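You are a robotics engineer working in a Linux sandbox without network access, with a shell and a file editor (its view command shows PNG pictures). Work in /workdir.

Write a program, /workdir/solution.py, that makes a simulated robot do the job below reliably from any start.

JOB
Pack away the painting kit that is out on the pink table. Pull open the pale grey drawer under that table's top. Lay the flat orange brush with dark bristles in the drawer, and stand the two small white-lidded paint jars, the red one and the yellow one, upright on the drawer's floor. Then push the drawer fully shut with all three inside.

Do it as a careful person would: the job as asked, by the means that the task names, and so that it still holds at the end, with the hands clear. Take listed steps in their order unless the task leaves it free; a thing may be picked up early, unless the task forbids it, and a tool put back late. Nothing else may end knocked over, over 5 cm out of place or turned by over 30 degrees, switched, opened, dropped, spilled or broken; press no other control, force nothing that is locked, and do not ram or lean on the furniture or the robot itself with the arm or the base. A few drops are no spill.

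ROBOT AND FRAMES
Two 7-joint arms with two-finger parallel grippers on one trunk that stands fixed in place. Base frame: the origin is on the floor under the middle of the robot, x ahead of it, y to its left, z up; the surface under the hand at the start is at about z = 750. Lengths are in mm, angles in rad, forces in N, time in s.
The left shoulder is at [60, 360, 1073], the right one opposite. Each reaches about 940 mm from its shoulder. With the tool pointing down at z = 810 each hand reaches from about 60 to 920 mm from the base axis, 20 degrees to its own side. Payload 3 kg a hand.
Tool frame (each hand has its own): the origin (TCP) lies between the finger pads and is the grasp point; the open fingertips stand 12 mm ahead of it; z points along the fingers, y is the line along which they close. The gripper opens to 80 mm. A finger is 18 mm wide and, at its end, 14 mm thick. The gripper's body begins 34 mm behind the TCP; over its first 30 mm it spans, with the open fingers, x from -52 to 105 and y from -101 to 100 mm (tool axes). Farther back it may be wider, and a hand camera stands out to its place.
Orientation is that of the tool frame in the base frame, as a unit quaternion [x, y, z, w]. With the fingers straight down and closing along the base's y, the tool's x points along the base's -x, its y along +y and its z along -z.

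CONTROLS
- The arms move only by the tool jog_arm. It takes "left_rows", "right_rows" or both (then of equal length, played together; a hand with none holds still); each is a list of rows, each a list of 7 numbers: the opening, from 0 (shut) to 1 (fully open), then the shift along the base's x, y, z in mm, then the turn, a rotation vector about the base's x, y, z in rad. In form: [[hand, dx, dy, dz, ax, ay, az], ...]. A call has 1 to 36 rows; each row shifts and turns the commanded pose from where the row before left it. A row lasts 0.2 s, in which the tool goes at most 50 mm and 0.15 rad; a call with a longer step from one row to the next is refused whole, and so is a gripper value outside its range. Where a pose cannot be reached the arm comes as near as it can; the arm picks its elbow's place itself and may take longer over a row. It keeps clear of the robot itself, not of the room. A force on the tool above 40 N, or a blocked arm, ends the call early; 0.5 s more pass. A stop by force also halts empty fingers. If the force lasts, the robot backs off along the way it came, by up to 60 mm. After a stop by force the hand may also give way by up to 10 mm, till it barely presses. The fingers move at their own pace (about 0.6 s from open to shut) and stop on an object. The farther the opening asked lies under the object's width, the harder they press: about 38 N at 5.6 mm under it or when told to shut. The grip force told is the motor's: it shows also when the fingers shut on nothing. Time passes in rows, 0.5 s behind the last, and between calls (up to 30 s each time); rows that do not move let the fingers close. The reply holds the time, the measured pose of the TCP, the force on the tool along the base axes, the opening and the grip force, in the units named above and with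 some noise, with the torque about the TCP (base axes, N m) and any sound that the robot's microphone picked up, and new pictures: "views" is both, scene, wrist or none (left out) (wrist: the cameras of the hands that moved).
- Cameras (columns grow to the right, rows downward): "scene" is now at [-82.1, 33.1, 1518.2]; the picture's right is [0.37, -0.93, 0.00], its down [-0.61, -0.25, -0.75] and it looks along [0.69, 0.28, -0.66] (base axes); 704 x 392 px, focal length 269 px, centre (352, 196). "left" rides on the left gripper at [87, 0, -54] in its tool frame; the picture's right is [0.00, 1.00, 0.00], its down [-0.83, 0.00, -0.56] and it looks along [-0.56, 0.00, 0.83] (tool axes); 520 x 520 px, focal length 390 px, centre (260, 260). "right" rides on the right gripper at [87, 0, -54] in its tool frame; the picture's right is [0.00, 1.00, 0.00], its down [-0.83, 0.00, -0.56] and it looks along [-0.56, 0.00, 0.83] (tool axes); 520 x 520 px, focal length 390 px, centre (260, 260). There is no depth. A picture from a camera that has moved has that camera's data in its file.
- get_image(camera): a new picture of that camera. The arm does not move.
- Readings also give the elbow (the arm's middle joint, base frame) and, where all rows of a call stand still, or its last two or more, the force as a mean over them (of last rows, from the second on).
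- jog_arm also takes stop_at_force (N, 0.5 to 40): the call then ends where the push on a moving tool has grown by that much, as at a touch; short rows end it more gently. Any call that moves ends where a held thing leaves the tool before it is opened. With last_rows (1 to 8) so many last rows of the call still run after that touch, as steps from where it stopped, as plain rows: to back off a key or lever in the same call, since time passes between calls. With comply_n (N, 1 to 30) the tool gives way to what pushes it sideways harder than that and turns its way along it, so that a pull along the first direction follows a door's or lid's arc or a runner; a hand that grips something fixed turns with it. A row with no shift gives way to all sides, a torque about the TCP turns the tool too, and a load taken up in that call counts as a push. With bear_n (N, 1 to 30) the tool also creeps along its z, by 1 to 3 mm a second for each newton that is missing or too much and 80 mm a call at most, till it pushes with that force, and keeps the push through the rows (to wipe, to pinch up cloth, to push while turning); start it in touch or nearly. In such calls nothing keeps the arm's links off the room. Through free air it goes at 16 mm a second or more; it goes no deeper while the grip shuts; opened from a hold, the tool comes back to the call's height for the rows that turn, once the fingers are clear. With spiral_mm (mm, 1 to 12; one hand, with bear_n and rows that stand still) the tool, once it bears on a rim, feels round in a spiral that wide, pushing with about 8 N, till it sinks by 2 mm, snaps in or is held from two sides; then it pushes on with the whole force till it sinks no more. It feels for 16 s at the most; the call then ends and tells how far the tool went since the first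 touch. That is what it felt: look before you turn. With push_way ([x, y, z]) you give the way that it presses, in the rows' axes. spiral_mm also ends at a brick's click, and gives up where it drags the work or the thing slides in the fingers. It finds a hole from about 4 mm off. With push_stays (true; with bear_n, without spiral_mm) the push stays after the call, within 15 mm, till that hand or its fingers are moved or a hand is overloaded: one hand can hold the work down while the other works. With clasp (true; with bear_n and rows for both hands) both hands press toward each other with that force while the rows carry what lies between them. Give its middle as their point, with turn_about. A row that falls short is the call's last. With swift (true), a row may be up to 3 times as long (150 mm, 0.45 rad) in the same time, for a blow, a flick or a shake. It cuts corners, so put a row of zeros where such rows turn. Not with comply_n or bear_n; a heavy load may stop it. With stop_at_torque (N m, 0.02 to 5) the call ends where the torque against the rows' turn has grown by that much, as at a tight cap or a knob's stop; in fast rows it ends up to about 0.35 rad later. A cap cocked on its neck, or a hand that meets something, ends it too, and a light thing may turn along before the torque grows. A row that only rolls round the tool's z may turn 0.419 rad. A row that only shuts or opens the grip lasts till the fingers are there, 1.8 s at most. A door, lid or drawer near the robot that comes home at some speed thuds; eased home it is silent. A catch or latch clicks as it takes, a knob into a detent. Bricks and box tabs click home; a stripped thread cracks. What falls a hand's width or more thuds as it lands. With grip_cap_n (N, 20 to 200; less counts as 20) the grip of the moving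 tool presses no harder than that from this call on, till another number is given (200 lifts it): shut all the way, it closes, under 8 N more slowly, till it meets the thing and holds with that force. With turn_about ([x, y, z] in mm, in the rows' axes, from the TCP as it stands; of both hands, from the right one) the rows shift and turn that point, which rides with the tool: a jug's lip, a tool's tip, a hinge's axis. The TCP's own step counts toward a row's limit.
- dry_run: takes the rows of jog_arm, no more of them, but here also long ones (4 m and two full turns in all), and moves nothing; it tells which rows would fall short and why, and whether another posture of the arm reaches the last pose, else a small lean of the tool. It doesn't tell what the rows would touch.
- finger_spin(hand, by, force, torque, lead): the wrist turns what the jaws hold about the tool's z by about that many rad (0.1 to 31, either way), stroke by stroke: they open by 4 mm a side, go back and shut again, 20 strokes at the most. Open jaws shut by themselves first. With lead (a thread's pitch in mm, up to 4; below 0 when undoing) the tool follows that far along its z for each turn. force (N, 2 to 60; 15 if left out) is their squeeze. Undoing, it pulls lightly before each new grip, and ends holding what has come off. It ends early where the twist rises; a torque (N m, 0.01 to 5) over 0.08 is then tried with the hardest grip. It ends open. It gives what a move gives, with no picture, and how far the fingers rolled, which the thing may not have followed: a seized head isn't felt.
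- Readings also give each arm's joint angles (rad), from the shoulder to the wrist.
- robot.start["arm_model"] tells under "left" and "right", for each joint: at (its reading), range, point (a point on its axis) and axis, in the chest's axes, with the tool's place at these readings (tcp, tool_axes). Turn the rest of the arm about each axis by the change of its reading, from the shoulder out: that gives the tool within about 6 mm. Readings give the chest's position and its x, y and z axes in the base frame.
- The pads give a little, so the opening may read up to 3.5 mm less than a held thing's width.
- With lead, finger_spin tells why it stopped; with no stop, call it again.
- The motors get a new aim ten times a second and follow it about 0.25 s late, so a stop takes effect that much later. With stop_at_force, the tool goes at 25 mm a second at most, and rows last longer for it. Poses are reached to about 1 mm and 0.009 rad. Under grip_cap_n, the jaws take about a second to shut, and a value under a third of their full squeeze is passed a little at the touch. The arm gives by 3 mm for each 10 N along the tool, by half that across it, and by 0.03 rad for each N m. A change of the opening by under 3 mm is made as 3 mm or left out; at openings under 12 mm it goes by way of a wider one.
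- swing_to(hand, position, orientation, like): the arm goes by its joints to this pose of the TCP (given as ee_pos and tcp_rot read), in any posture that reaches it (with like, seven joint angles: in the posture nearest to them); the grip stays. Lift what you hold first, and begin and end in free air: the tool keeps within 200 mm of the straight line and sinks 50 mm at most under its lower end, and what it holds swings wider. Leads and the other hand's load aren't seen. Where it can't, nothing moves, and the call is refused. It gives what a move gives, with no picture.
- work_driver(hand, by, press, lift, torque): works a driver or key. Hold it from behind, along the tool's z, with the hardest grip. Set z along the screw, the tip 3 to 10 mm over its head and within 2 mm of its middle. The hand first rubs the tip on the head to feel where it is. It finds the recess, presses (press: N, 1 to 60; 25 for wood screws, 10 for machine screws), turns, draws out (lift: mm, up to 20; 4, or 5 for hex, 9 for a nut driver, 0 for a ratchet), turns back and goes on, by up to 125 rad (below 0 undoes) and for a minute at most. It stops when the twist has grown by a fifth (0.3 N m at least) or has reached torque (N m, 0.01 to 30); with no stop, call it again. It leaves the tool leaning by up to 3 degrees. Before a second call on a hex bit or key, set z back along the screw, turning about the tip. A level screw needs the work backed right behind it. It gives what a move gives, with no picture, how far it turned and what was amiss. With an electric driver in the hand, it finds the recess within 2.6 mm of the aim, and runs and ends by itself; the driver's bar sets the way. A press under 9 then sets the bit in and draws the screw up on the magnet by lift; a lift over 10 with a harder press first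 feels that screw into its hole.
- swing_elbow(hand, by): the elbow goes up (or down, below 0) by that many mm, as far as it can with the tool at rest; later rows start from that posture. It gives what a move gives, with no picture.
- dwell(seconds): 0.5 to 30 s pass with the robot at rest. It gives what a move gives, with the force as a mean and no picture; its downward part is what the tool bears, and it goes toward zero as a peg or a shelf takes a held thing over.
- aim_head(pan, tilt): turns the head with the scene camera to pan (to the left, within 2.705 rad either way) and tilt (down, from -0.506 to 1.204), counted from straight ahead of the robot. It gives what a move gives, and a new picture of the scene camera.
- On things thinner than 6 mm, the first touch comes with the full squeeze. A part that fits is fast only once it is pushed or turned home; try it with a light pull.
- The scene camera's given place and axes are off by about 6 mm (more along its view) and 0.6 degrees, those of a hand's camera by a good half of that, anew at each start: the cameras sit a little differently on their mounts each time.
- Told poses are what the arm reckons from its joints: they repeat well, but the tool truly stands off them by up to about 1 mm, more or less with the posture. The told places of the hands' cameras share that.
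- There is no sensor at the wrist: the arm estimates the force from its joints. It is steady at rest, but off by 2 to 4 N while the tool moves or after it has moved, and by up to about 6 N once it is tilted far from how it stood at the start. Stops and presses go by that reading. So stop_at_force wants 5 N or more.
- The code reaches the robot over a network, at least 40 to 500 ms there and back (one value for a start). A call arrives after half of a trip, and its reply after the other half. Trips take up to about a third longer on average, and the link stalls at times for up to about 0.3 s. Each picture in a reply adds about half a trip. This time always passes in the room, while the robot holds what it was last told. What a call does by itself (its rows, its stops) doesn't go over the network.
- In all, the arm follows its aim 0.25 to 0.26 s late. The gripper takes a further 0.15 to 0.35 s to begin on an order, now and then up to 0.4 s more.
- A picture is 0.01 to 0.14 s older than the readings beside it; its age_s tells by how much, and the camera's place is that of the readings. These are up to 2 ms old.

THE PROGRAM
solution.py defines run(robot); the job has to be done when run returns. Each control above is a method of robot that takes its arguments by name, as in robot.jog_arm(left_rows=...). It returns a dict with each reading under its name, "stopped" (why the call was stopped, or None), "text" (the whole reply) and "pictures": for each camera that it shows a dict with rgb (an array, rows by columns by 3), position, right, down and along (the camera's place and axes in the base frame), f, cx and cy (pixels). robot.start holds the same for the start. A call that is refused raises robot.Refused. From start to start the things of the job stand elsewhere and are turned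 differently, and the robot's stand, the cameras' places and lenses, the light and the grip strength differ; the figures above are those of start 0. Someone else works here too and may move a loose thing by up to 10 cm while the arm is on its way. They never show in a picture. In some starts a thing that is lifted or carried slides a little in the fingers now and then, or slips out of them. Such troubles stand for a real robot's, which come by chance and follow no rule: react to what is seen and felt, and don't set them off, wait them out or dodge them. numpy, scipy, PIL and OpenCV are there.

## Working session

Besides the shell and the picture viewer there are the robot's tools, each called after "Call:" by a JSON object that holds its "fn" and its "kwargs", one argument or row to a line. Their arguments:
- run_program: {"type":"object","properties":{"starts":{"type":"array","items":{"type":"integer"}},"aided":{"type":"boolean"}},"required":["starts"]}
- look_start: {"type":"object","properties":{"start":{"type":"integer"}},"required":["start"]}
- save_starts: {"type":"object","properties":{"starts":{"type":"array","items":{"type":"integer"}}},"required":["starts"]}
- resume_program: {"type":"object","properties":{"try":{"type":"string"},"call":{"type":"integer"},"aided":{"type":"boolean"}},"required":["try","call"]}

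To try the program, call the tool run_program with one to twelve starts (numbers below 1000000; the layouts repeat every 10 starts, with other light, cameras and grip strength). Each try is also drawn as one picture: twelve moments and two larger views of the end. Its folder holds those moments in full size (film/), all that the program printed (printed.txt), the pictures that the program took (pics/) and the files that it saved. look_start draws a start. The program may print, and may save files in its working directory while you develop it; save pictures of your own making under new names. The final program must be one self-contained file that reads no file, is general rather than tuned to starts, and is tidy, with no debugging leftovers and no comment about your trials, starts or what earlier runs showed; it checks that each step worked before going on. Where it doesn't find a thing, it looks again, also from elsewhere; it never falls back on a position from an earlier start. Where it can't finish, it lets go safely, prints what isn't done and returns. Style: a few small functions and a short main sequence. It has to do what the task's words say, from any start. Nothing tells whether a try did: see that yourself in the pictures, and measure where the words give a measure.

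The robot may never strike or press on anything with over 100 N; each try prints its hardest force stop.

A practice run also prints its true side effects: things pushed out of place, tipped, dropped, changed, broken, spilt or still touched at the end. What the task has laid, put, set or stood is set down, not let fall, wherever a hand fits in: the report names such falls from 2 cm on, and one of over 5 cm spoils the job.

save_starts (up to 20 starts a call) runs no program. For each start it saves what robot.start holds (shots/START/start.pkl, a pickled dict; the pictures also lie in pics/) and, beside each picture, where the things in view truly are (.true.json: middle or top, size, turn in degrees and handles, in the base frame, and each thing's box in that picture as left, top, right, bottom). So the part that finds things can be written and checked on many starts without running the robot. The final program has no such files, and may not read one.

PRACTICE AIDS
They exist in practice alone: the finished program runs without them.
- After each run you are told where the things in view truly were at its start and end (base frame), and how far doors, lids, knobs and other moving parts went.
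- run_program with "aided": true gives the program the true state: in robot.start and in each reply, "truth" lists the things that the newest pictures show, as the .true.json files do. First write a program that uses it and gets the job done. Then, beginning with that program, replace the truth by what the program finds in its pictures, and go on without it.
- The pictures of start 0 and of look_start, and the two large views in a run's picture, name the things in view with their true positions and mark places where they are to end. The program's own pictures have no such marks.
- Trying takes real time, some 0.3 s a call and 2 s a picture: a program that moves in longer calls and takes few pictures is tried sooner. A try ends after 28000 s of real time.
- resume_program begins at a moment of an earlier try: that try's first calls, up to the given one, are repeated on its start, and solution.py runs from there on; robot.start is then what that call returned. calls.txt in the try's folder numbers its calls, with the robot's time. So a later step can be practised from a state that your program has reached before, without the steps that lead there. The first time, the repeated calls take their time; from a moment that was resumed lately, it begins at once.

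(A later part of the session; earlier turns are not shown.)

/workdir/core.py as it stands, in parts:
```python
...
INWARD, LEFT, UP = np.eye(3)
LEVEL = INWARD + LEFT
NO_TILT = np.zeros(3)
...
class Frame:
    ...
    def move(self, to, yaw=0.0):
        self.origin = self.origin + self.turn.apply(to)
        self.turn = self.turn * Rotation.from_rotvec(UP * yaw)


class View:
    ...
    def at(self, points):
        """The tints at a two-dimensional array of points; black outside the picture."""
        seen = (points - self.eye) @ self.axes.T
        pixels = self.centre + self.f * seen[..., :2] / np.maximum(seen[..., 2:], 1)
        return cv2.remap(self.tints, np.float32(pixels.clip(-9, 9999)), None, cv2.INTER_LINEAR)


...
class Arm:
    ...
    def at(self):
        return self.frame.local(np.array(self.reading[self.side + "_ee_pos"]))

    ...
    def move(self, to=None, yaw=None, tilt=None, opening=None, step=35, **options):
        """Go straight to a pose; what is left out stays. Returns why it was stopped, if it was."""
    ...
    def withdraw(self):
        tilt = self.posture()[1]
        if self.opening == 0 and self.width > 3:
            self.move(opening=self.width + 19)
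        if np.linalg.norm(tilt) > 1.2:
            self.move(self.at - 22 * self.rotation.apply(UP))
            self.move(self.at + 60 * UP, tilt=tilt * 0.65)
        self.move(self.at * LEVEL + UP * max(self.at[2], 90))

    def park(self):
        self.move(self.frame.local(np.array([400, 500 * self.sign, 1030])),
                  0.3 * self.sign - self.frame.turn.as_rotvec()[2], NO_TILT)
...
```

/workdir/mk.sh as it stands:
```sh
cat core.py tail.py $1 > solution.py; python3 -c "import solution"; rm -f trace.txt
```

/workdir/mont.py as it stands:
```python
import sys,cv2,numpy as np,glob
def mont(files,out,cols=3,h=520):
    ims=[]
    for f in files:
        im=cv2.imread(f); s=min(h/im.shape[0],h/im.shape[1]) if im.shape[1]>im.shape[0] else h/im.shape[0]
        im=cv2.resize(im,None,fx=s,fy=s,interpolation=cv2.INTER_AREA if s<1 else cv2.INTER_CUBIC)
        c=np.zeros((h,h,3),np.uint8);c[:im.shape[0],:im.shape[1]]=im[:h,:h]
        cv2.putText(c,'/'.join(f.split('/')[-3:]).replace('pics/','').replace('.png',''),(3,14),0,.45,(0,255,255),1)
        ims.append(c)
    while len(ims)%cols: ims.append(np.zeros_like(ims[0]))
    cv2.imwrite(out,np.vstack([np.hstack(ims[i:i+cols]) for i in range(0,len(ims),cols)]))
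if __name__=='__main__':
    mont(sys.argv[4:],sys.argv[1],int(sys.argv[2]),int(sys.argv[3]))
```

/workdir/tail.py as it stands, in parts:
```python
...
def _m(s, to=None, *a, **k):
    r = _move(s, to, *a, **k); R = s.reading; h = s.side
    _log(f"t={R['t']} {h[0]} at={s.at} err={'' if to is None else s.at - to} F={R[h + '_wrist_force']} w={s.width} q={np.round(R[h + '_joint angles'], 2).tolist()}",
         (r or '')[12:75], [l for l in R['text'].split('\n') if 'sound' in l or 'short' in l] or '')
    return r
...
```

Call:
{"fn": "run_program", "kwargs": {
  "starts": [0,2]
}}

```text
start 0: the program ran to its end; ended at 245 s after 134 calls; force stops 0; side effects: none; picture: runs/012_start0/film.png
truly, at the start (base frame, mm): pink table drawer middle [777.0, 137.0, 675.0], slid to 0.0 (shut 0.0, open 210.0); orange flat brush middle [780.0, 10.0, 753.0], turned -63.0 degrees; red paint jar middle [880.0, -120.0, 768.0], turned -90.0 degrees; yellow paint jar middle [860.0, 30.0, 768.0], turned -90.0 degrees; candle tin middle [609.0, 388.0, 763.0], turned -90.0 degrees; steel tweezers middle [668.0, 342.0, 754.0], turned 1.0 degrees; tweezers leaf middle [655.0, 350.0, 755.0], turned to -0.0 degrees (shut 6.0, open 0.0); curled wax shaving middle [703.0, 317.0, 751.0], turned -67.0 degrees; curled wax shaving middle [709.0, 326.0, 751.0], turned -42.0 degrees; curled wax shaving middle [716.0, 317.0, 751.0], turned 55.0 degrees; candle tin middle [687.0, 389.0, 763.0], turned -90.0 degrees; curled wax shaving middle [727.0, 329.0, 751.0], turned -2.0 degrees; candle tin middle [622.0, 450.0, 763.0], turned -90.0 degrees; boxed eraser middle [860.0, -260.0, 762.0], turned -90.0 degrees; curled wax shaving middle [728.0, 365.0, 751.0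], turned 53.0 degrees; red paint jar lid middle [880.0, -120.0, 784.0], turned -90.0 degrees
truly, at the end (base frame, mm): pink table drawer middle [777.0, 137.0, 675.0], slid to -0.0 (shut 0.0, open 210.0); orange flat brush middle [740.0, 129.0, 667.0], turned -46.0 degrees; red paint jar middle [682.0, 99.0, 682.0], turned -110.0 degrees; yellow paint jar middle [760.0, 178.0, 682.0], turned -73.0 degrees; candle tin middle [622.0, 450.0, 763.0], turned -90.0 degrees; candle tin middle [609.0, 388.0, 763.0], turned -90.0 degrees; candle tin middle [693.0, 511.0, 763.0], turned -90.0 degrees; candle tin middle [689.0, 450.0, 763.0], turned -90.0 degrees; tweezers leaf middle [655.0, 350.0, 755.0], turned to -0.0 degrees (shut 6.0, open 0.0); steel tweezers middle [668.0, 342.0, 754.0], turned 1.0 degrees; candle tin middle [687.0, 389.0, 763.0], turned -90.0 degrees
truly, parts that move: pink table drawer slides from 0 (shut) to 210 (open) mm: 0 at the start, 0 to 210 on the way, -0 at the end; tweezers leaf turns from 6 (shut) to 0 (open) degrees: -0 at the start, -0 to -0 on the way, -0 at the end; hot plate dial turns from 0 (shut) to 243 (open) degrees: 0 at the start, 0 to 0 on the way, 0 at the end; clear craft case lid turns from 0 (shut) to 170 (open) degrees: -0 at the start, -0 to -0 on the way, -0 at the end; bright pink case lid turns from 0 (shut) to 170 (open) degrees: 0 at the start, 0 to 0 on the way, 0 at the end; upper organiser drawer slides from 0 (shut) to 62 (open) mm: 0 at the start, 0 to 0 on the way, 0 at the end; lower organiser drawer slides from 0 (shut) to 62 (open) mm: 0 at the start, 0 to 0 on the way, 0 at the end; pale pink case lid turns from 0 (shut) to 170 (open) degrees: 0 at the start, 0 to 0 on the way, 0 at the end
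Setback: the orange brush is not in the hand

start 2: the program ran to its end; ended at 161 s after 91 calls; force stops 0; side effects: none; picture: runs/012_start2/film.png
truly, at the start (base frame, mm): pink table drawer middle [682.0, -346.0, 675.0], slid to 0.0 (shut 0.0, open 210.0); orange flat brush middle [438.0, -494.0, 753.0], turned -165.0 degrees; red paint jar middle [573.0, -601.0, 768.0], turned -135.0 degrees; yellow paint jar middle [665.0, -481.0, 768.0], turned -135.0 degrees; candle tin middle [740.0, -50.0, 763.0], turned -135.0 degrees; red paint jar lid middle [573.0, -601.0, 784.0], turned -135.0 degrees; steel tweezers middle [750.0, -125.0, 754.0], turned -44.0 degrees; tweezers leaf middle [746.0, -109.0, 755.0], turned to -0.0 degrees (shut 6.0, open 0.0); candle tin middle [793.0, -16.0, 763.0], turned -135.0 degrees; yellow paint jar lid middle [665.0, -481.0, 784.0], turned -135.0 degrees; candle tin middle [796.0, -105.0, 763.0], turned -135.0 degrees; candle tin middle [824.0, 40.0, 763.0], turned -135.0 degrees; curled wax shaving middle [757.0, -167.0, 751.0], turned -112.0 degrees; boxed eraser middle [460.0, -686.0, 762.0], turned -135.0 degrees; curled wax shaving middle [768.0, -164.0, 751.0], turned -87.0 degrees; curled wax shaving middle [766.0, -176.0, 751.0], turned 10.0 degrees
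truly, at the end (base frame, mm): pink table drawer middle [682.0, -346.0, 675.0], slid to -0.0 (shut 0.0, open 210.0); boxed eraser middle [460.0, -686.0, 762.0], turned -135.0 degrees; toy frog middle [640.0, -777.0, 814.0], turned -149.0 degrees; toy mouse middle [680.0, -745.0, 803.0], turned -149.0 degrees; toy crab middle [724.0, -687.0, 797.0], turned -143.0 degrees; toy duck middle [706.0, -723.0, 792.0], turned -143.0 degrees
truly, parts that move: pink table drawer slides from 0 (shut) to 210 (open) mm: 0 at the start, 0 to 210 on the way, -0 at the end; tweezers leaf turns from 6 (shut) to 0 (open) degrees: -0 at the start, -0 to -0 on the way, -0 at the end; bright pink case lid turns from 0 (shut) to 170 (open) degrees: 0 at the start, 0 to 0 on the way, 0 at the end; clear craft case lid turns from 0 (shut) to 170 (open) degrees: -0 at the start, -0 to -0 on the way, -0 at the end; pale pink case lid turns from 0 (shut) to 170 (open) degrees: 0 at the start, 0 to 0 on the way, 0 at the end; lower organiser drawer slides from 0 (shut) to 62 (open) mm: 0 at the start, 0 to 0 on the way, 0 at the end
```

View /workdir/runs/012_start0/film.png

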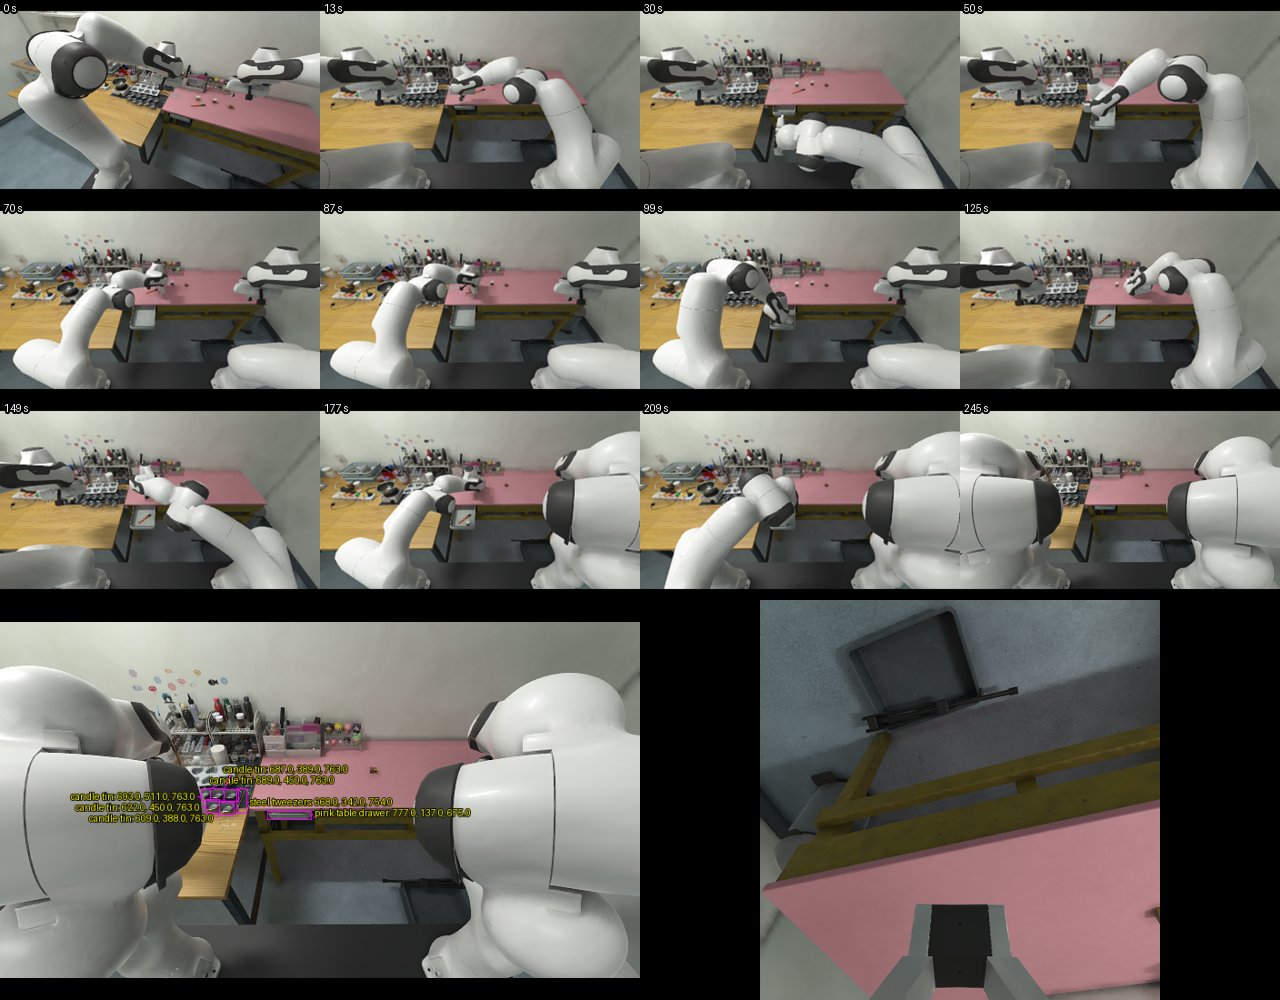

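```bash
cd /workdir && cut -c1-150 runs/012_start0/trace.txt | sed 's/q=.*\]//' | sed -n 40,260p
```

```text
  t=50.2 r at=[-174.2   -0.2   90.6] err=[0.8 0.  0.6] F=[-1.7, -1.7, -0.2] w=0.0   
  t=51.2 r at=[-210.2   -0.    89.3] err=[-0.2 -0.  -0.7] F=[0.5, -1.8, 1.7] w=0.0   
  pic 4
  =see_handle (. -210 0) [-211.1    5.3  -35. ]
 =drawer_out (R 210 150 80) 209.12
 t=52.5 r at=[-140.6    0.3  130.4] err=[-0.6  0.3  0.4] F=[-0.1, -1.9, 3.5] w=0.0   
 pic 5
 =see_rims (.) -4.50
>pack (. ora {})
 >search (. ora)
  t=54.6 r at=[ -60.2 -130.5  234.8] err=[-0.2 -0.5 -0.2] F=[-0.7, -1.2, 3.4] w=0.0   
  pic 6
  =see (. ora) P([ 151.5 -117.1    0. ] -1.1)
 =search  (P([ 151.5 -117.1    0. ] -1.1) .)
 t=58.6 r at=[-217.4 -636.1  280.2] err=[-0.3 -0.   0.2] F=[-0.1, -0.9, 1.2] w=0.0   
 frame [621.4 134.6 750. ] -0.39 cam [-1.1 -0.2  6. ] [1.4 2.1 0. ]
 t=62.7 l at=[-1.5  0.9 90.6] err=[-1.5  0.9  0.6] F=[1.3, -0.2, -0.8] w=0.0   
 pic 7
 >pick_up (L ora P([ 151.5 -117.1    0. ] -1.1) -1.10 [-0. -0.  0.])
  t=65.2 l at=[ 150.6 -117.3  111.6] err=[-0.9 -0.2 -0.4] F=[-0.6, 1.2, 0.1] w=45.6   
  pic 8
  =see (. ora) P([ 155.2 -116.2    0. ] -1.08)
  t=67.3 l at=[ 156.  -116.7   32.2] err=[ 0.9 -0.6  0.2] F=[0.7, 1.2, -0.3] w=45.6   
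  t=70.2 l at=[ 156.2 -116.9   18.8] err=[ 1.4 -1.  14.8] F=[1.0, 1.5, 0.2] w=45.6  ow 12 (left hand): t
  t=71.8 l at=[ 155.3 -116.8   18.7] err=[ 0.5 -0.9 14.7] F=[0.7, 0.7, 1.9] w=45.6  ow 5 (left hand): the
  t=72.6 l at=[ 155.1 -116.9   19.6] err=[-0.2 -0.1 -0.6] F=[1.7, 0.3, -1.0] w=45.6   
  t=73.8 l at=[ 155.2 -116.8   19.8] err= F=[1.7, 0.3, -0.9] w=0.0   
  t=75.0 l at=[ 155.4 -116.5   65.2] err=[ 0.2  0.3 -0.8] F=[0.9, 1.0, -1.0] w=0.0   
 !pick_up the orange brush is not in the hand
!pack the orange brush is not in the hand
t=75.8 l at=[ 155.  -116.6   90.6] err=[-0.4 -0.1  0.6] F=[0.4, -0.4, -1.2] w=0.0   
>pack (. ora {})
 >search (. ora)
  t=78.5 l at=[ -60.8 -129.5  234.9] err=[-0.8  0.5 -0.1] F=[-1.0, 2.0, 1.7] w=0.0   
  pic 9
  =see (. ora) P([153.2 -55.1   0. ] -1.07)
 =search  (P([153.2 -55.1   0. ] -1.07) .)
 >pick_up (L ora P([153.2 -55.1   0. ] -1.07) -1.07 [-0. -0.  0.])
  t=81.7 l at=[153.3 -55.8 111.7] err=[ 0.1 -0.6 -0.3] F=[0.5, -0.2, -0.4] w=46.2   
  pic 10
  =see (. ora) P([153.3 -53.5   0. ] -1.07)
  t=83.3 l at=[153.9 -54.5  32.2] err=[ 0.6 -0.9  0.2] F=[0.1, 0.8, -0.8] w=46.2   
  t=86.8 l at=[153.1 -53.1  12.1] err=[0.  0.1 8.1] F=[1.0, 1.7, 1.9] w=46.2  ow 15 (left hand): the forc
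  t=87.5 l at=[153.1 -53.3  13.2] err=[ 0.  -0.2 -0.4] F=[1.4, 1.6, 1.1] w=46.2   
  t=89.4 l at=[153.1 -53.3  13.1] err= F=[1.4, 1.6, 1.0] w=18.5   
  t=90.6 l at=[152.3 -53.   65.8] err=[-0.8  0.3 -0.2] F=[0.9, 0.6, -0.5] w=18.5   
 t=92.6 l at=[40.6  0.5 66.5] err=[0.6 0.5 0.5] F=[1.0, 0.6, -0.6] w=18.5   
 >set_down (L ora [-100    0  -87])
  t=94.8 l at=[-100.7    0.6   65.4] err=[-0.7  0.6 -0.6] F=[0.6, 1.9, -0.8] w=18.5   
  t=96.8 l at=[-99.7  -0.5 -59. ] err=[ 0.3 -0.5  0. ] F=[-0.2, 0.7, -0.4] w=18.5   
  t=99.5 l at=[-99.2  -0.1 -72.8] err=[ 1.  -0.3  9.2] F=[0.6, 0.9, -0.1] w=18.5  ow 10 (left hand): the 
  t=100.7 l at=[-99.2  -0.1 -72.8] err= F=[0.5, 0.9, 0.2] w=37.6   
  t=102.5 l at=[-100.1    0.5   90.3] err=[-0.9  0.6  0.3] F=[0.9, 0.7, -0.1] w=37.6   
=pack  P([-100    0  -87] -0.79)
 t=104.3 l at=[-139.8    0.1  129.5] err=[ 0.2  0.1 -0.5] F=[1.3, -0.6, -1.3] w=37.6   
 pic 11
=still_packed (. {ora:P([-100    0  -87] -0.79)}) {ora:P([-97.4  -2.4 -87. ] -0.79)}
>pack (. red {ora:P([-97.4  -2.4 -87. ] -0.79)})
 >search (. red)
  t=106.3 l at=[ -60.9 -130.   235.3] err=[-0.9 -0.   0.3] F=[-0.3, 2.2, -0.1] w=37.6   
  pic 12
   =see_lid (. red [ 264.5 -254.9    0. ]) P([ 261.5 -253.9    0. ] None)
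  =see (. red) P([ 261.5 -253.9    0. ] None)
 =search  (P([ 261.5 -253.9    0. ] None) .)
 t=110.1 l at=[-223.8  363.8  280.3] err=[ 0.  -0.1  0.3] F=[0.9, 0.0, -0.7] w=37.6   
 frame [621.4 134.6 750. ] -0.39 cam [-1.8 -1.9 -1.1] [2.8 1.2 0. ]
 =see_room (. R [ 261.5 -253.9    0. ]) [ 135. -255.    0.]
 >pick_up (R red P([ 261.5 -253.9    0. ] None) 3.43 [ 0.1 -0.4  0. ])
  t=116.7 r at=[ 222.4 -267.1  109.6] err=[ 2.5 -0.8 -0. ] F=[-1.5, 0.0, 2.9] w=62.2   
  pic 13
  =see_lid (. red [ 261.5 -253.9    0. ]) P([ 261.  -251.9    0. ] None)
  t=117.8 r at=[ 241.8 -257.6   60.3] err=[-0.5 -0.1  0.2] F=[0.5, -1.2, 4.0] w=62.2   
  t=120.2 r at=[ 260.4 -251.3   18.7] err=[-0.6  0.6 -0.8] F=[-1.3, -1.4, 3.7] w=62.2   
  t=121.5 r at=[ 260.5 -251.4   18.7] err= F=[-1.2, -1.4, 3.8] w=29.2   
  t=122.7 r at=[ 260.2 -251.6   64.7] err=[-0.3 -0.2 -1.3] F=[-0.9, -1.1, 1.0] w=29.2   
 >set_down (R red [ 135. -255.    0.])
  t=124.7 r at=[ 135.7 -255.7   67.2] err=[ 0.7 -0.7  1.2] F=[-0.8, 0.9, 2.2] w=29.2   
  t=125.6 r at=[ 135.5 -254.6   42.1] err=[0.5 0.4 0.1] F=[0.5, -0.8, 2.2] w=29.2   
  t=129.3 r at=[ 135.8 -254.8   18.5] err=[0.9 0.4 5.5] F=[-2.1, -1.6, 3.0] w=29.2  ow 15 (right hand): the
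  t=130.5 r at=[ 134.6 -254.9   18.5] err= F=[-1.0, -2.2, 2.9] w=48.3   
  t=131.7 r at=[ 134.3 -254.4   89.8] err=[-0.3  0.5 -0.2] F=[0.2, -0.7, 2.4] w=48.3   
 >search (. red)
  t=137.5 r at=[ -58.1 -131.6  236.2] err=[ 1.9 -1.6  1.2] F=[0.6, -0.2, 1.9] w=48.3   
  pic 14
   =see_lid (. red [ 130.2 -254.1    0. ]) P([ 128.2 -252.6    0. ] None)
  =see (. red) P([ 128.2 -252.6    0. ] None)
 =search  (P([ 128.2 -252.6    0. ] None) .)
 >pick_up (R red P([ 128.2 -252.6    0. ] None) 0.34 [ 0. -0.  0.])
  t=139.9 r at=[ 127.7 -251.9  120.8] err=[-0.5  0.6 -0.7] F=[-1.3, 0.3, 3.9] w=62.2   
  pic 15
  =see_lid (. red [ 128.2 -252.6    0. ]) P([ 133.7 -256.1    0. ] None)
  t=141.0 r at=[ 134.4 -255.8   66.9] err=[0.6 0.3 0.4] F=[-0.7, -0.9, 2.2] w=62.2   
  t=143.4 r at=[ 133.8 -256.    21. ] err=[ 0.   0.1 -0.5] F=[0.2, -2.0, 2.0] w=62.2   
  t=145.1 r at=[ 133.7 -256.    20.8] err= F=[0.1, -2.0, 1.9] w=29.1   
  t=146.3 r at=[ 133.1 -257.1   66.3] err=[-0.6 -1.1  0.3] F=[-0.5, -1.0, 0.8] w=29.1   
 t=149.3 r at=[ 40.4 -35.2  66.5] err=[0.4 0.8 0.5] F=[-0.8, -0.5, 0.7] w=29.1   
 >set_down (R red [-152.  -36.  -87.])
  t=151.9 r at=[-151.1  -34.7   65.9] err=[ 0.9  1.3 -0.1] F=[-2.3, -1.7, -0.4] w=29.1   
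  t=153.7 r at=[-151.6  -36.   -45.4] err=[ 0.4 -0.  -0.4] F=[-0.9, -0.7, 2.7] w=29.1   
  t=157.1 r at=[-151.1  -36.2  -65.3] err=[ 1.  -0.2  8.7] F=[-0.6, -2.7, 3.1] w=29.1  ow 14 (right hand): 
  t=158.3 r at=[-151.1  -36.2  -65.3] err= F=[-1.1, -2.6, 2.7] w=47.9   
  t=160.1 r at=[-151.8  -36.7   90.8] err=[-0.7 -0.5  0.8] F=[-2.7, -1.9, 1.1] w=47.9   
=pack  P([-152.  -36.  -87.] None)
 t=161.1 r at=[-140.    -0.6  129.3] err=[ 0.  -0.6 -0.7] F=[-0.4, 1.0, 2.1] w=47.9   
 pic 16
 =see_lid (. red [-152.  -36.  -87.]) P([-152.   -35.5  -87. ] None)
=still_packed (. {ora:P([-97.4  -2.4 -87. ] -0.79) red:P([-152.  -36.  -87.] None)}) {ora:P([-99.3  -1.3 -87. ] -0.8) red:P([-152.   -35.5  -87. ] Non
>pack (. yel {ora:P([-99.3  -1.3 -87. ] -0.8) red:P([-152.   -35.5  -87. ] None)})
 >search (. yel)
  t=163.0 r at=[ -59.5 -129.9  235.1] err=[0.5 0.1 0.1] F=[-1.5, -1.4, 0.4] w=47.9   
  pic 17
   =see_lid (. yel [ 234.4 -102.9    0. ]) P([ 233.4 -103.9    0. ] None)
  =see (. yel) P([ 233.4 -103.9    0. ] None)
 =search  (P([ 233.4 -103.9    0. ] None) .)
 t=167.0 r at=[-217.7 -636.4  280.1] err=[-0.6 -0.3  0.1] F=[-0.2, -0.8, 2.1] w=47.9   
 frame [621.4 134.6 750. ] -0.39 cam [-1.1 -0.2  6. ] [1.4 2.1 0. ]
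 =see_room (. L [ 233.4 -103.9    0. ]) [120. -50.   0.]
 >pick_up (L yel P([ 233.4 -103.9    0. ] None) -3.53 [-0.2 -0.4  0. ])
  t=173.8 l at=[191.9 -86.2 109.8] err=[1.1 0.3 1.5] F=[-1.1, 1.9, 1.0] w=65.6   
  pic 18
  =see_lid (. yel [ 233.4 -103.9    0. ]) P([ 238.9 -101.4    0. ] None)
  t=174.9 l at=[220.1 -93.9  59.8] err=[ 0.3 -0.3  0.3] F=[-1.0, 2.4, 2.0] w=65.6   
  t=177.3 l at=[ 238.1 -101.5   19.3] err=[-0.8 -0.  -0.2] F=[-0.3, 1.4, 0.7] w=65.6   
  t=179.0 l at=[ 238.  -101.5   18.9] err= F=[-0.4, 1.4, 0.4] w=33.3   
  t=180.3 l at=[ 238.4 -101.7   66.5] err=[ 0.4 -0.2  0.5] F=[-0.4, 0.8, 0.3] w=33.3   
 >set_down (L yel [120. -50.   0.])
  t=182.3 l at=[119.9 -49.9  65.1] err=[-0.1  0.1 -0.9] F=[0.3, 0.7, 0.1] w=33.0   
  t=183.3 l at=[119.9 -49.7  42.3] err=[-0.1  0.3  0.3] F=[0.2, 0.1, 1.3] w=33.0   
  t=187.0 l at=[120.6 -50.3  19.3] err=[ 0.5 -0.2  6.3] F=[-0.4, 2.4, 1.7] w=33.0  ow 15 (left hand): the 
  t=188.0 l at=[120.6 -50.2  19.3] err= F=[-0.3, 2.2, 1.7] w=52.0   
  t=189.2 l at=[119.6 -50.4  90.2] err=[-1.  -0.2  0.2] F=[0.2, 1.6, -0.7] w=52.0   
 >search (. yel)
  t=195.2 l at=[ -60.1 -130.5  236. ] err=[-0.1 -0.5  1. ] F=[-1.8, 0.1, 0.8] w=52.0   
  pic 19
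   =see_lid (. yel [121.3 -49.9   0. ]) P([121.3 -50.4   0. ] None)
  =see (. yel) P([121.3 -50.4   0. ] None)
 =search  (P([121.3 -50.4   0. ] None) .)
 >pick_up (L yel P([121.3 -50.4   0. ] None) -0.38 [-0. -0.  0.])
  t=197.6 l at=[121.6 -49.2 120.8] err=[ 0.2  1.2 -0.7] F=[-0.5, 1.6, 0.1] w=66.0   
  pic 20
  =see_lid (. yel [121.3 -50.4   0. ]) P([121.8 -50.9   0. ] None)
  t=198.7 l at=[121.7 -51.6  67.3] err=[-0.2 -0.7  0.8] F=[-0.4, 1.2, -0.3] w=66.0   
  t=201.1 l at=[121.7 -50.1  20.9] err=[-0.2  0.8 -0.6] F=[-0.1, 0.0, 0.3] w=66.0   
  t=202.3 l at=[121.8 -50.   21.1] err= F=[0.3, 0.1, 0.3] w=32.6   
  t=203.5 l at=[121.5 -50.1  66.1] err=[-0.3 -0.1  0.1] F=[0.5, 0.8, -1.4] w=32.6   
 t=205.2 l at=[39.5 36.2 65.8] err=[-0.5  0.2 -0.2] F=[0.9, -0.4, 0.0] w=32.6   
 >set_down (L yel [-74.  36. -87.])
  t=207.0 l at=[-73.5  35.8  66.1] err=[ 0.5 -0.2  0.1] F=[1.9, 0.2, 0.3] w=32.5   
  t=208.8 l at=[-73.8  35.5 -44.6] err=[ 0.2 -0.5  0.4] F=[0.5, 1.9, 0.5] w=32.5   
  t=211.8 l at=[-73.7  35.5 -63. ] err=[ 0.4 -0.7 11. ] F=[0.7, 1.6, 0.8] w=32.5  ow 12 (left hand): the
  t=213.0 l at=[-73.7  35.5 -63.1] err= F=[0.8, 1.5, 0.1] w=51.5   
  t=214.6 l at=[-74.3  35.6  89.5] err=[-0.6  0.1 -0.5] F=[1.1, 1.5, 0.4] w=51.5   
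=pack  P([-74.  36. -87.] None)
 t=215.8 l at=[-139.8    0.8  130.2] err=[0.2 0.8 0.2] F=[2.0, 2.3, -0.2] w=51.5   
 pic 21
 =see_lid (. red [-152.   -35.5  -87. ]) P([-149.   -36.5  -87. ] None)
 =see_lid (. yel [-74.  36. -87.]) P([-72.   43.5 -87. ] None)
=still_packed (. {ora:P([-99.3  -1.3 -87. ] -0.8) red:P([-152.   -35.5  -87. ] None) yel:P([-74.  36. -87.] None)}) {ora:P([-97.1  -2.2 -87. ] -0.79) 
>shut_drawer (.)
 t=219.1 l at=[-224.4  363.7  281. ] err=[-0.6 -0.2  1. ] F=[1.1, -1.7, -0.1] w=51.5   
 frame [621.4 134.6 750. ] -0.39 cam [-1.8 -1.9 -1.1] [2.8 1.2 0. ]
  t=223.6 r at=[-212.4    0.4   89.9] err=[-2.4  0.4 -0.1] F=[-0.9, -1.4, 0.8] w=47.9   
  pic 22
  =see_handle (. -210 0) [-209.3   12.   -35. ]
 =drawer_out (R 210 150 80 0) 207.34
 t=225.3 r at=[-243.7    0.1   29.7] err=[ 1.7  0.1 -0.3] F=[2.0, -0.5, 2.5] w=0.0   
 t=226.9 r at=[-245.2   -0.1  -39.8] err=[ 0.2 -0.1  0.2] F=[-0.9, 0.9, 3.1] w=0.0   
 t=231.9 r at=[-35.7   1.9 -41.2] err=[-3.7  1.9 -1.2] F=[-7.4, 3.6, -1.6] w=0.0   
 t=236.0 r at=[-10.2  -0.6 -41.7] err=[-7.1  0.  -2.1] F=[-1.4, -1.7, 2.1] w=0.0  ow 17 (right hand): the 
 t=236.9 r at=[-40.3  -0.4 -41.3] err=[-0.1  0.2  0.4] F=[0.4, -1.1, 4.3] w=0.0   
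 t=238.3 r at=[-40.2  -0.1  89.8] err=[ 0.1  0.3 -0.2] F=[-0.5, -0.2, 1.1] w=0.0   
  t=240.1 r at=[-0.4 -0.3 90.1] err=[-0.4 -0.3  0.1] F=[-0.8, -0.8, 0.4] w=0.0   
  pic 23
  =see_handle (. 0 0) [ -3.7   6.7 -35. ]
 =drawer_out (R 0 80 150) 1.67
t=244.8 r at=[-218.1 -635.9  279.7] err=[-1.   0.2 -0.3] F=[-0.2, -0.7, 1.8] w=0.0   
frame [621.4 134.6 750. ] -0.39 cam [-1.1 -0.2  6. ] [1.4 2.1 0. ]
```

```bash
cd /workdir && grep -E "^ *t=" runs/012_start0/trace.txt | sed -E 's/err=.*w=[0-9.]+ //; s/^ +//' | cut -c1-100 | awk 'NR%3==0' ; cat runs/012_start0/printed.txt | head; ls runs/012_start0; python3 mont.py v/m.png 3 420 $(ls runs/012_start0/pics/*left.png | sed -n 3,5p)
```

```text
t=11.9 r at=[-0.3 -0.1 89.7] q=[0.57, 0.92, 0.22, 1.28, -0.21, 0.97, 0.82]  
t=16.9 r at=[-99.5  -0.7  90.6] q=[0.39, 0.76, 0.5, 1.66, -0.47, 0.83, -0.46]  
t=24.9 r at=[ -7.6   1.2 -38.1] q=[1.23, 1.46, -0.37, 1.23, -1.87, 1.32, 1.27] ow 16 (right hand): t
t=29.7 r at=[-82.    0.5 -40.1] q=[1.35, 1.38, -0.33, 1.43, -1.81, 1.43, 1.33]  
t=33.4 r at=[-106.3    2.1   89.7] q=[1.2, 0.7, -0.22, 1.89, -1.77, 0.84, 1.02]  
t=42.3 r at=[-42.5   0.6 -29.5] q=[0.58, 1.07, 0.24, 1.36, -0.31, 0.74, 0.93]  
t=48.9 r at=[-175.    -0.2  -30. ] q=[0.69, 0.85, 0.22, 1.81, -0.33, 0.52, 1.14]  
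t=52.5 r at=[-140.6    0.3  130.4] q=[0.6, 0.57, 0.3, 1.8, -0.22, 0.8, 1.01]  
t=62.7 l at=[-1.5  0.9 90.6] q=[0.26, 0.5, 0.13, 2.02, -0.1, 0.63, 0.44]  
t=70.2 l at=[ 156.2 -116.9   18.8] q=[0.33, 1.32, 0.26, 0.73, -0.29, 1.11, -0.56] ow 12 (left hand):
t=73.8 l at=[ 155.2 -116.8   19.8] q=[0.33, 1.31, 0.26, 0.75, -0.28, 1.1, -0.56]  
t=78.5 l at=[ -60.8 -129.5  234.9] q=[0.64, 0.18, -0.0, 2.18, -0.52, 0.49, 1.05]  
t=86.8 l at=[153.1 -53.1  12.1] q=[0.24, 1.15, 0.22, 1.07, -0.25, 0.95, -0.6] ow 15 (left hand): the
t=90.6 l at=[152.3 -53.   65.8] q=[0.22, 1.04, 0.24, 1.13, -0.24, 1.0, -0.6]  
t=96.8 l at=[-99.7  -0.5 -59. ] q=[0.31, 0.72, 0.09, 2.22, -0.31, 0.21, -0.11]  
t=102.5 l at=[-100.1    0.5   90.3] q=[0.18, 0.32, 0.26, 2.35, -0.18, 0.48, -0.22]  
t=110.1 l at=[-223.8  363.8  280.3] q=[0.04, -0.56, -0.42, 2.68, -0.26, 0.99, 0.12]  
t=120.2 r at=[ 260.4 -251.3   18.7] q=[0.32, 1.31, -0.05, 0.89, 0.09, 0.5, -3.18]  
t=124.7 r at=[ 135.7 -255.7   67.2] q=[0.4, 0.79, -0.06, 1.76, 0.09, 0.15, -3.15]  
t=130.5 r at=[ 134.6 -254.9   18.5] q=[0.4, 0.9, -0.06, 1.71, 0.12, 0.09, -3.17]  
t=139.9 r at=[ 127.7 -251.9  120.8] q=[0.93, 1.01, -0.85, 1.37, 0.79, 1.11, -0.38]  
t=145.1 r at=[ 133.7 -256.    20.8] q=[0.85, 1.17, -0.76, 1.3, 0.86, 1.0, -0.4]  
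t=151.9 r at=[-151.1  -34.7   65.9] q=[1.66, 0.86, -0.88, 1.9, 0.9, 0.84, 0.3]  
t=158.3 r at=[-151.1  -36.2  -65.3] q=[1.52, 1.1, -0.68, 1.76, 1.06, 0.7, 0.22]  
t=163.0 r at=[ -59.5 -129.9  235.1] q=[1.92, 0.68, -1.3, 2.13, 0.7, 0.57, 0.26]  
t=174.9 l at=[220.1 -93.9  59.8] q=[0.4, 1.13, -0.02, 1.12, 0.04, 0.41, -3.18]  
t=180.3 l at=[ 238.4 -101.7   66.5] q=[0.39, 1.22, -0.0, 0.94, 0.02, 0.51, -3.16]  
t=187.0 l at=[120.6 -50.3  19.3] q=[0.37, 0.9, 0.02, 1.72, 0.01, 0.05, -3.17] ow 15 (left hand): the
t=195.2 l at=[ -60.1 -130.5  236. ] q=[1.94, 0.68, -1.33, 2.15, 0.73, 0.57, 0.2]  
t=201.1 l at=[121.7 -50.1  20.9] q=[0.87, 1.16, -0.71, 1.28, 0.79, 0.98, -0.35]  
t=205.2 l at=[39.5 36.2 65.8] q=[1.1, 0.88, -0.87, 1.84, 0.88, 0.86, -0.23]  
t=211.8 l at=[-73.7  35.5 -63. ] q=[1.13, 0.94, -0.64, 2.09, 1.18, 0.54, -0.42] ow 12 (left hand): t
t=215.8 l at=[-139.8    0.8  130.2] q=[1.78, 0.44, -1.24, 2.44, 0.72, 0.68, -0.02]  
t=225.3 r at=[-243.7    0.1   29.7] q=[2.22, 1.2, -0.99, 2.1, 1.05, 0.34, 0.64]  
t=236.0 r at=[-10.2  -0.6 -41.7] q=[1.54, 1.47, -0.9, 1.46, 1.03, 0.35, 0.45] ow 17 (right hand): th
t=240.1 r at=[-0.4 -0.3 90.1] q=[1.28, 1.14, -0.88, 1.24, 0.88, 1.15, 0.36]  
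Setback: the orange brush is not in the hand
calls.txt
film
film.png
pics
printed.txt
solution.py
trace.txt
views.pkl
```

View /workdir/runs/012_start2/film.png

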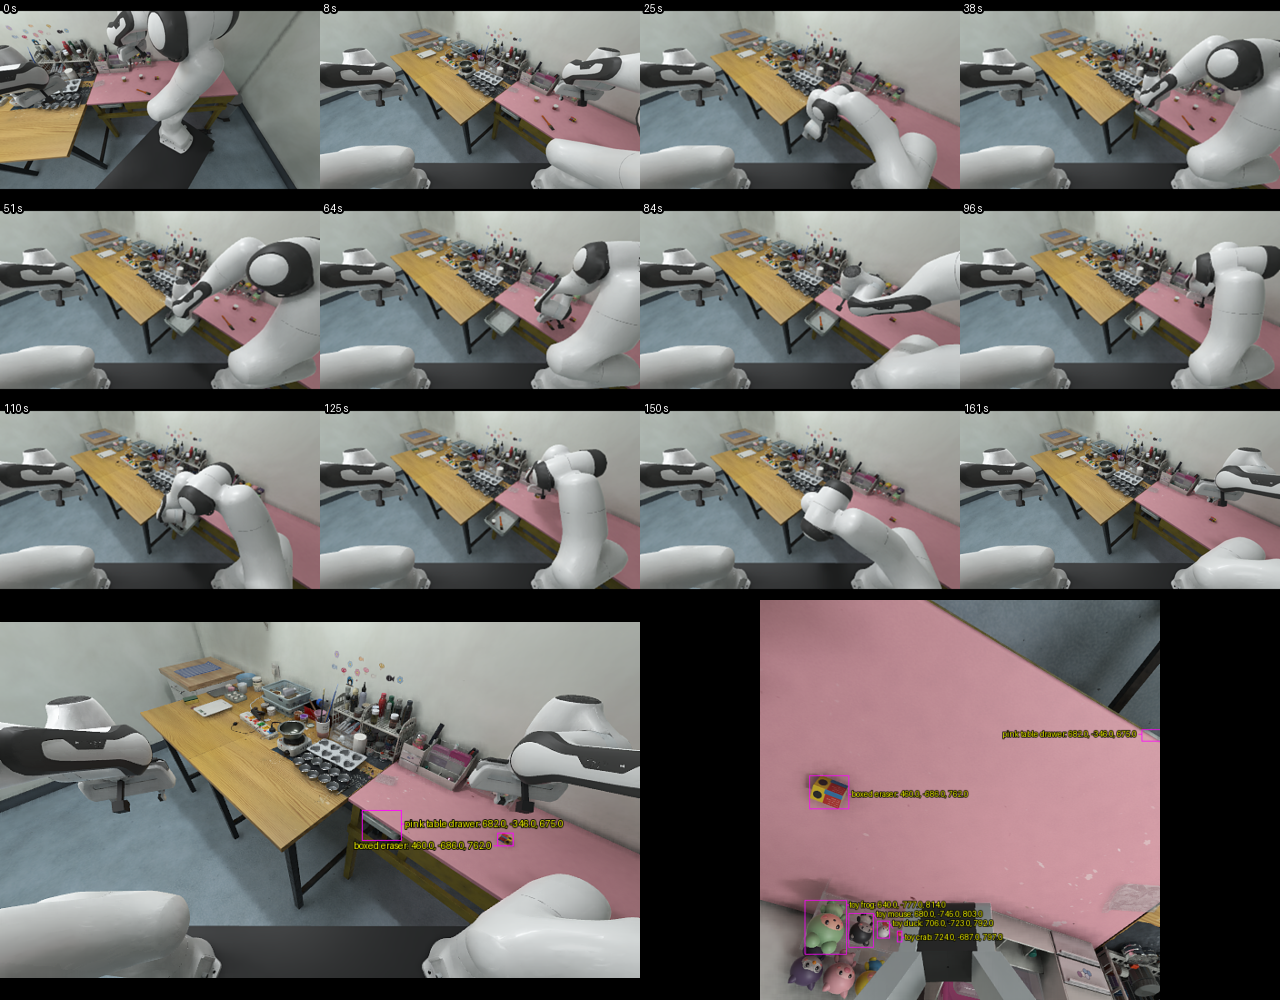

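```bash
cd /workdir && python3 - <<'E'
s=open('core.py').read()
s=s.replace("""        self.move(self.at * LEVEL + UP * max(self.at[2], 90))
""","""        self.move(self.at * LEVEL + UP * max(self.at[2], 90))
        if np.linalg.norm(tilt) > 0.1:
            self.move(tilt=NO_TILT)
""")
open('core.py','w').write(s)
t=open('tail.py').read()
t=t.replace("""q={np.round(R[h + '_joint angles'], 2).tolist()}\",""","""q={np.round(R[h + '_joint angles'], 2).tolist()} ez={R[h + '_elbow'][2]:.0f}\",""")
open('tail.py','w').write(t)
E
cat > tr.sh <<'E'
#!/bin/sh
# short trace: tr.sh run [from] [to]
sed -E 's/ q=\[[^]]*\]//; s/ err=(\[[^]]*\])?//; s/ +/ /g; s/ez=[0-9]+//; s/ow [0-9]+ \((left|right) hand\): /STOP /' runs/$1/trace.txt | cut -c1-130 | sed -n "${2:-1},${3:-999}p"
E
cat > sm.sh <<'E'
#!/bin/sh
# summary of runs with the given prefix
for d in runs/$1*; do echo "== $d $(grep -c . $d/trace.txt) lines; minq6 $(grep -oE 'q=\[[^]]*\]' $d/trace.txt | awk -F', ' '{if(m==""||$6<m)m=$6; a=$3<0?-$3:$3; if(a>x)x=a} END{print m, "max|q3|", x}') min ez $(grep -oE 'ez=[0-9]+' $d/trace.txt | cut -c4- | sort -n | head -1)"; grep -nE '^ *(!|>stand_up|>drag)|sound|short' $d/trace.txt | sed -E 's/ q=\[[^]]*\]//; s/ +/ /g' | cut -c1-170; grep '=still_packed' $d/trace.txt | tail -1 | sed -E 's/.*\}\) //; s/ +/ /g'; grep '=drawer_out' $d/trace.txt | awk '{printf "%s ", $NF} END{print ""}'; done
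E
chmod +x tr.sh sm.sh; sh mk.sh
```

```text
(no output)
```

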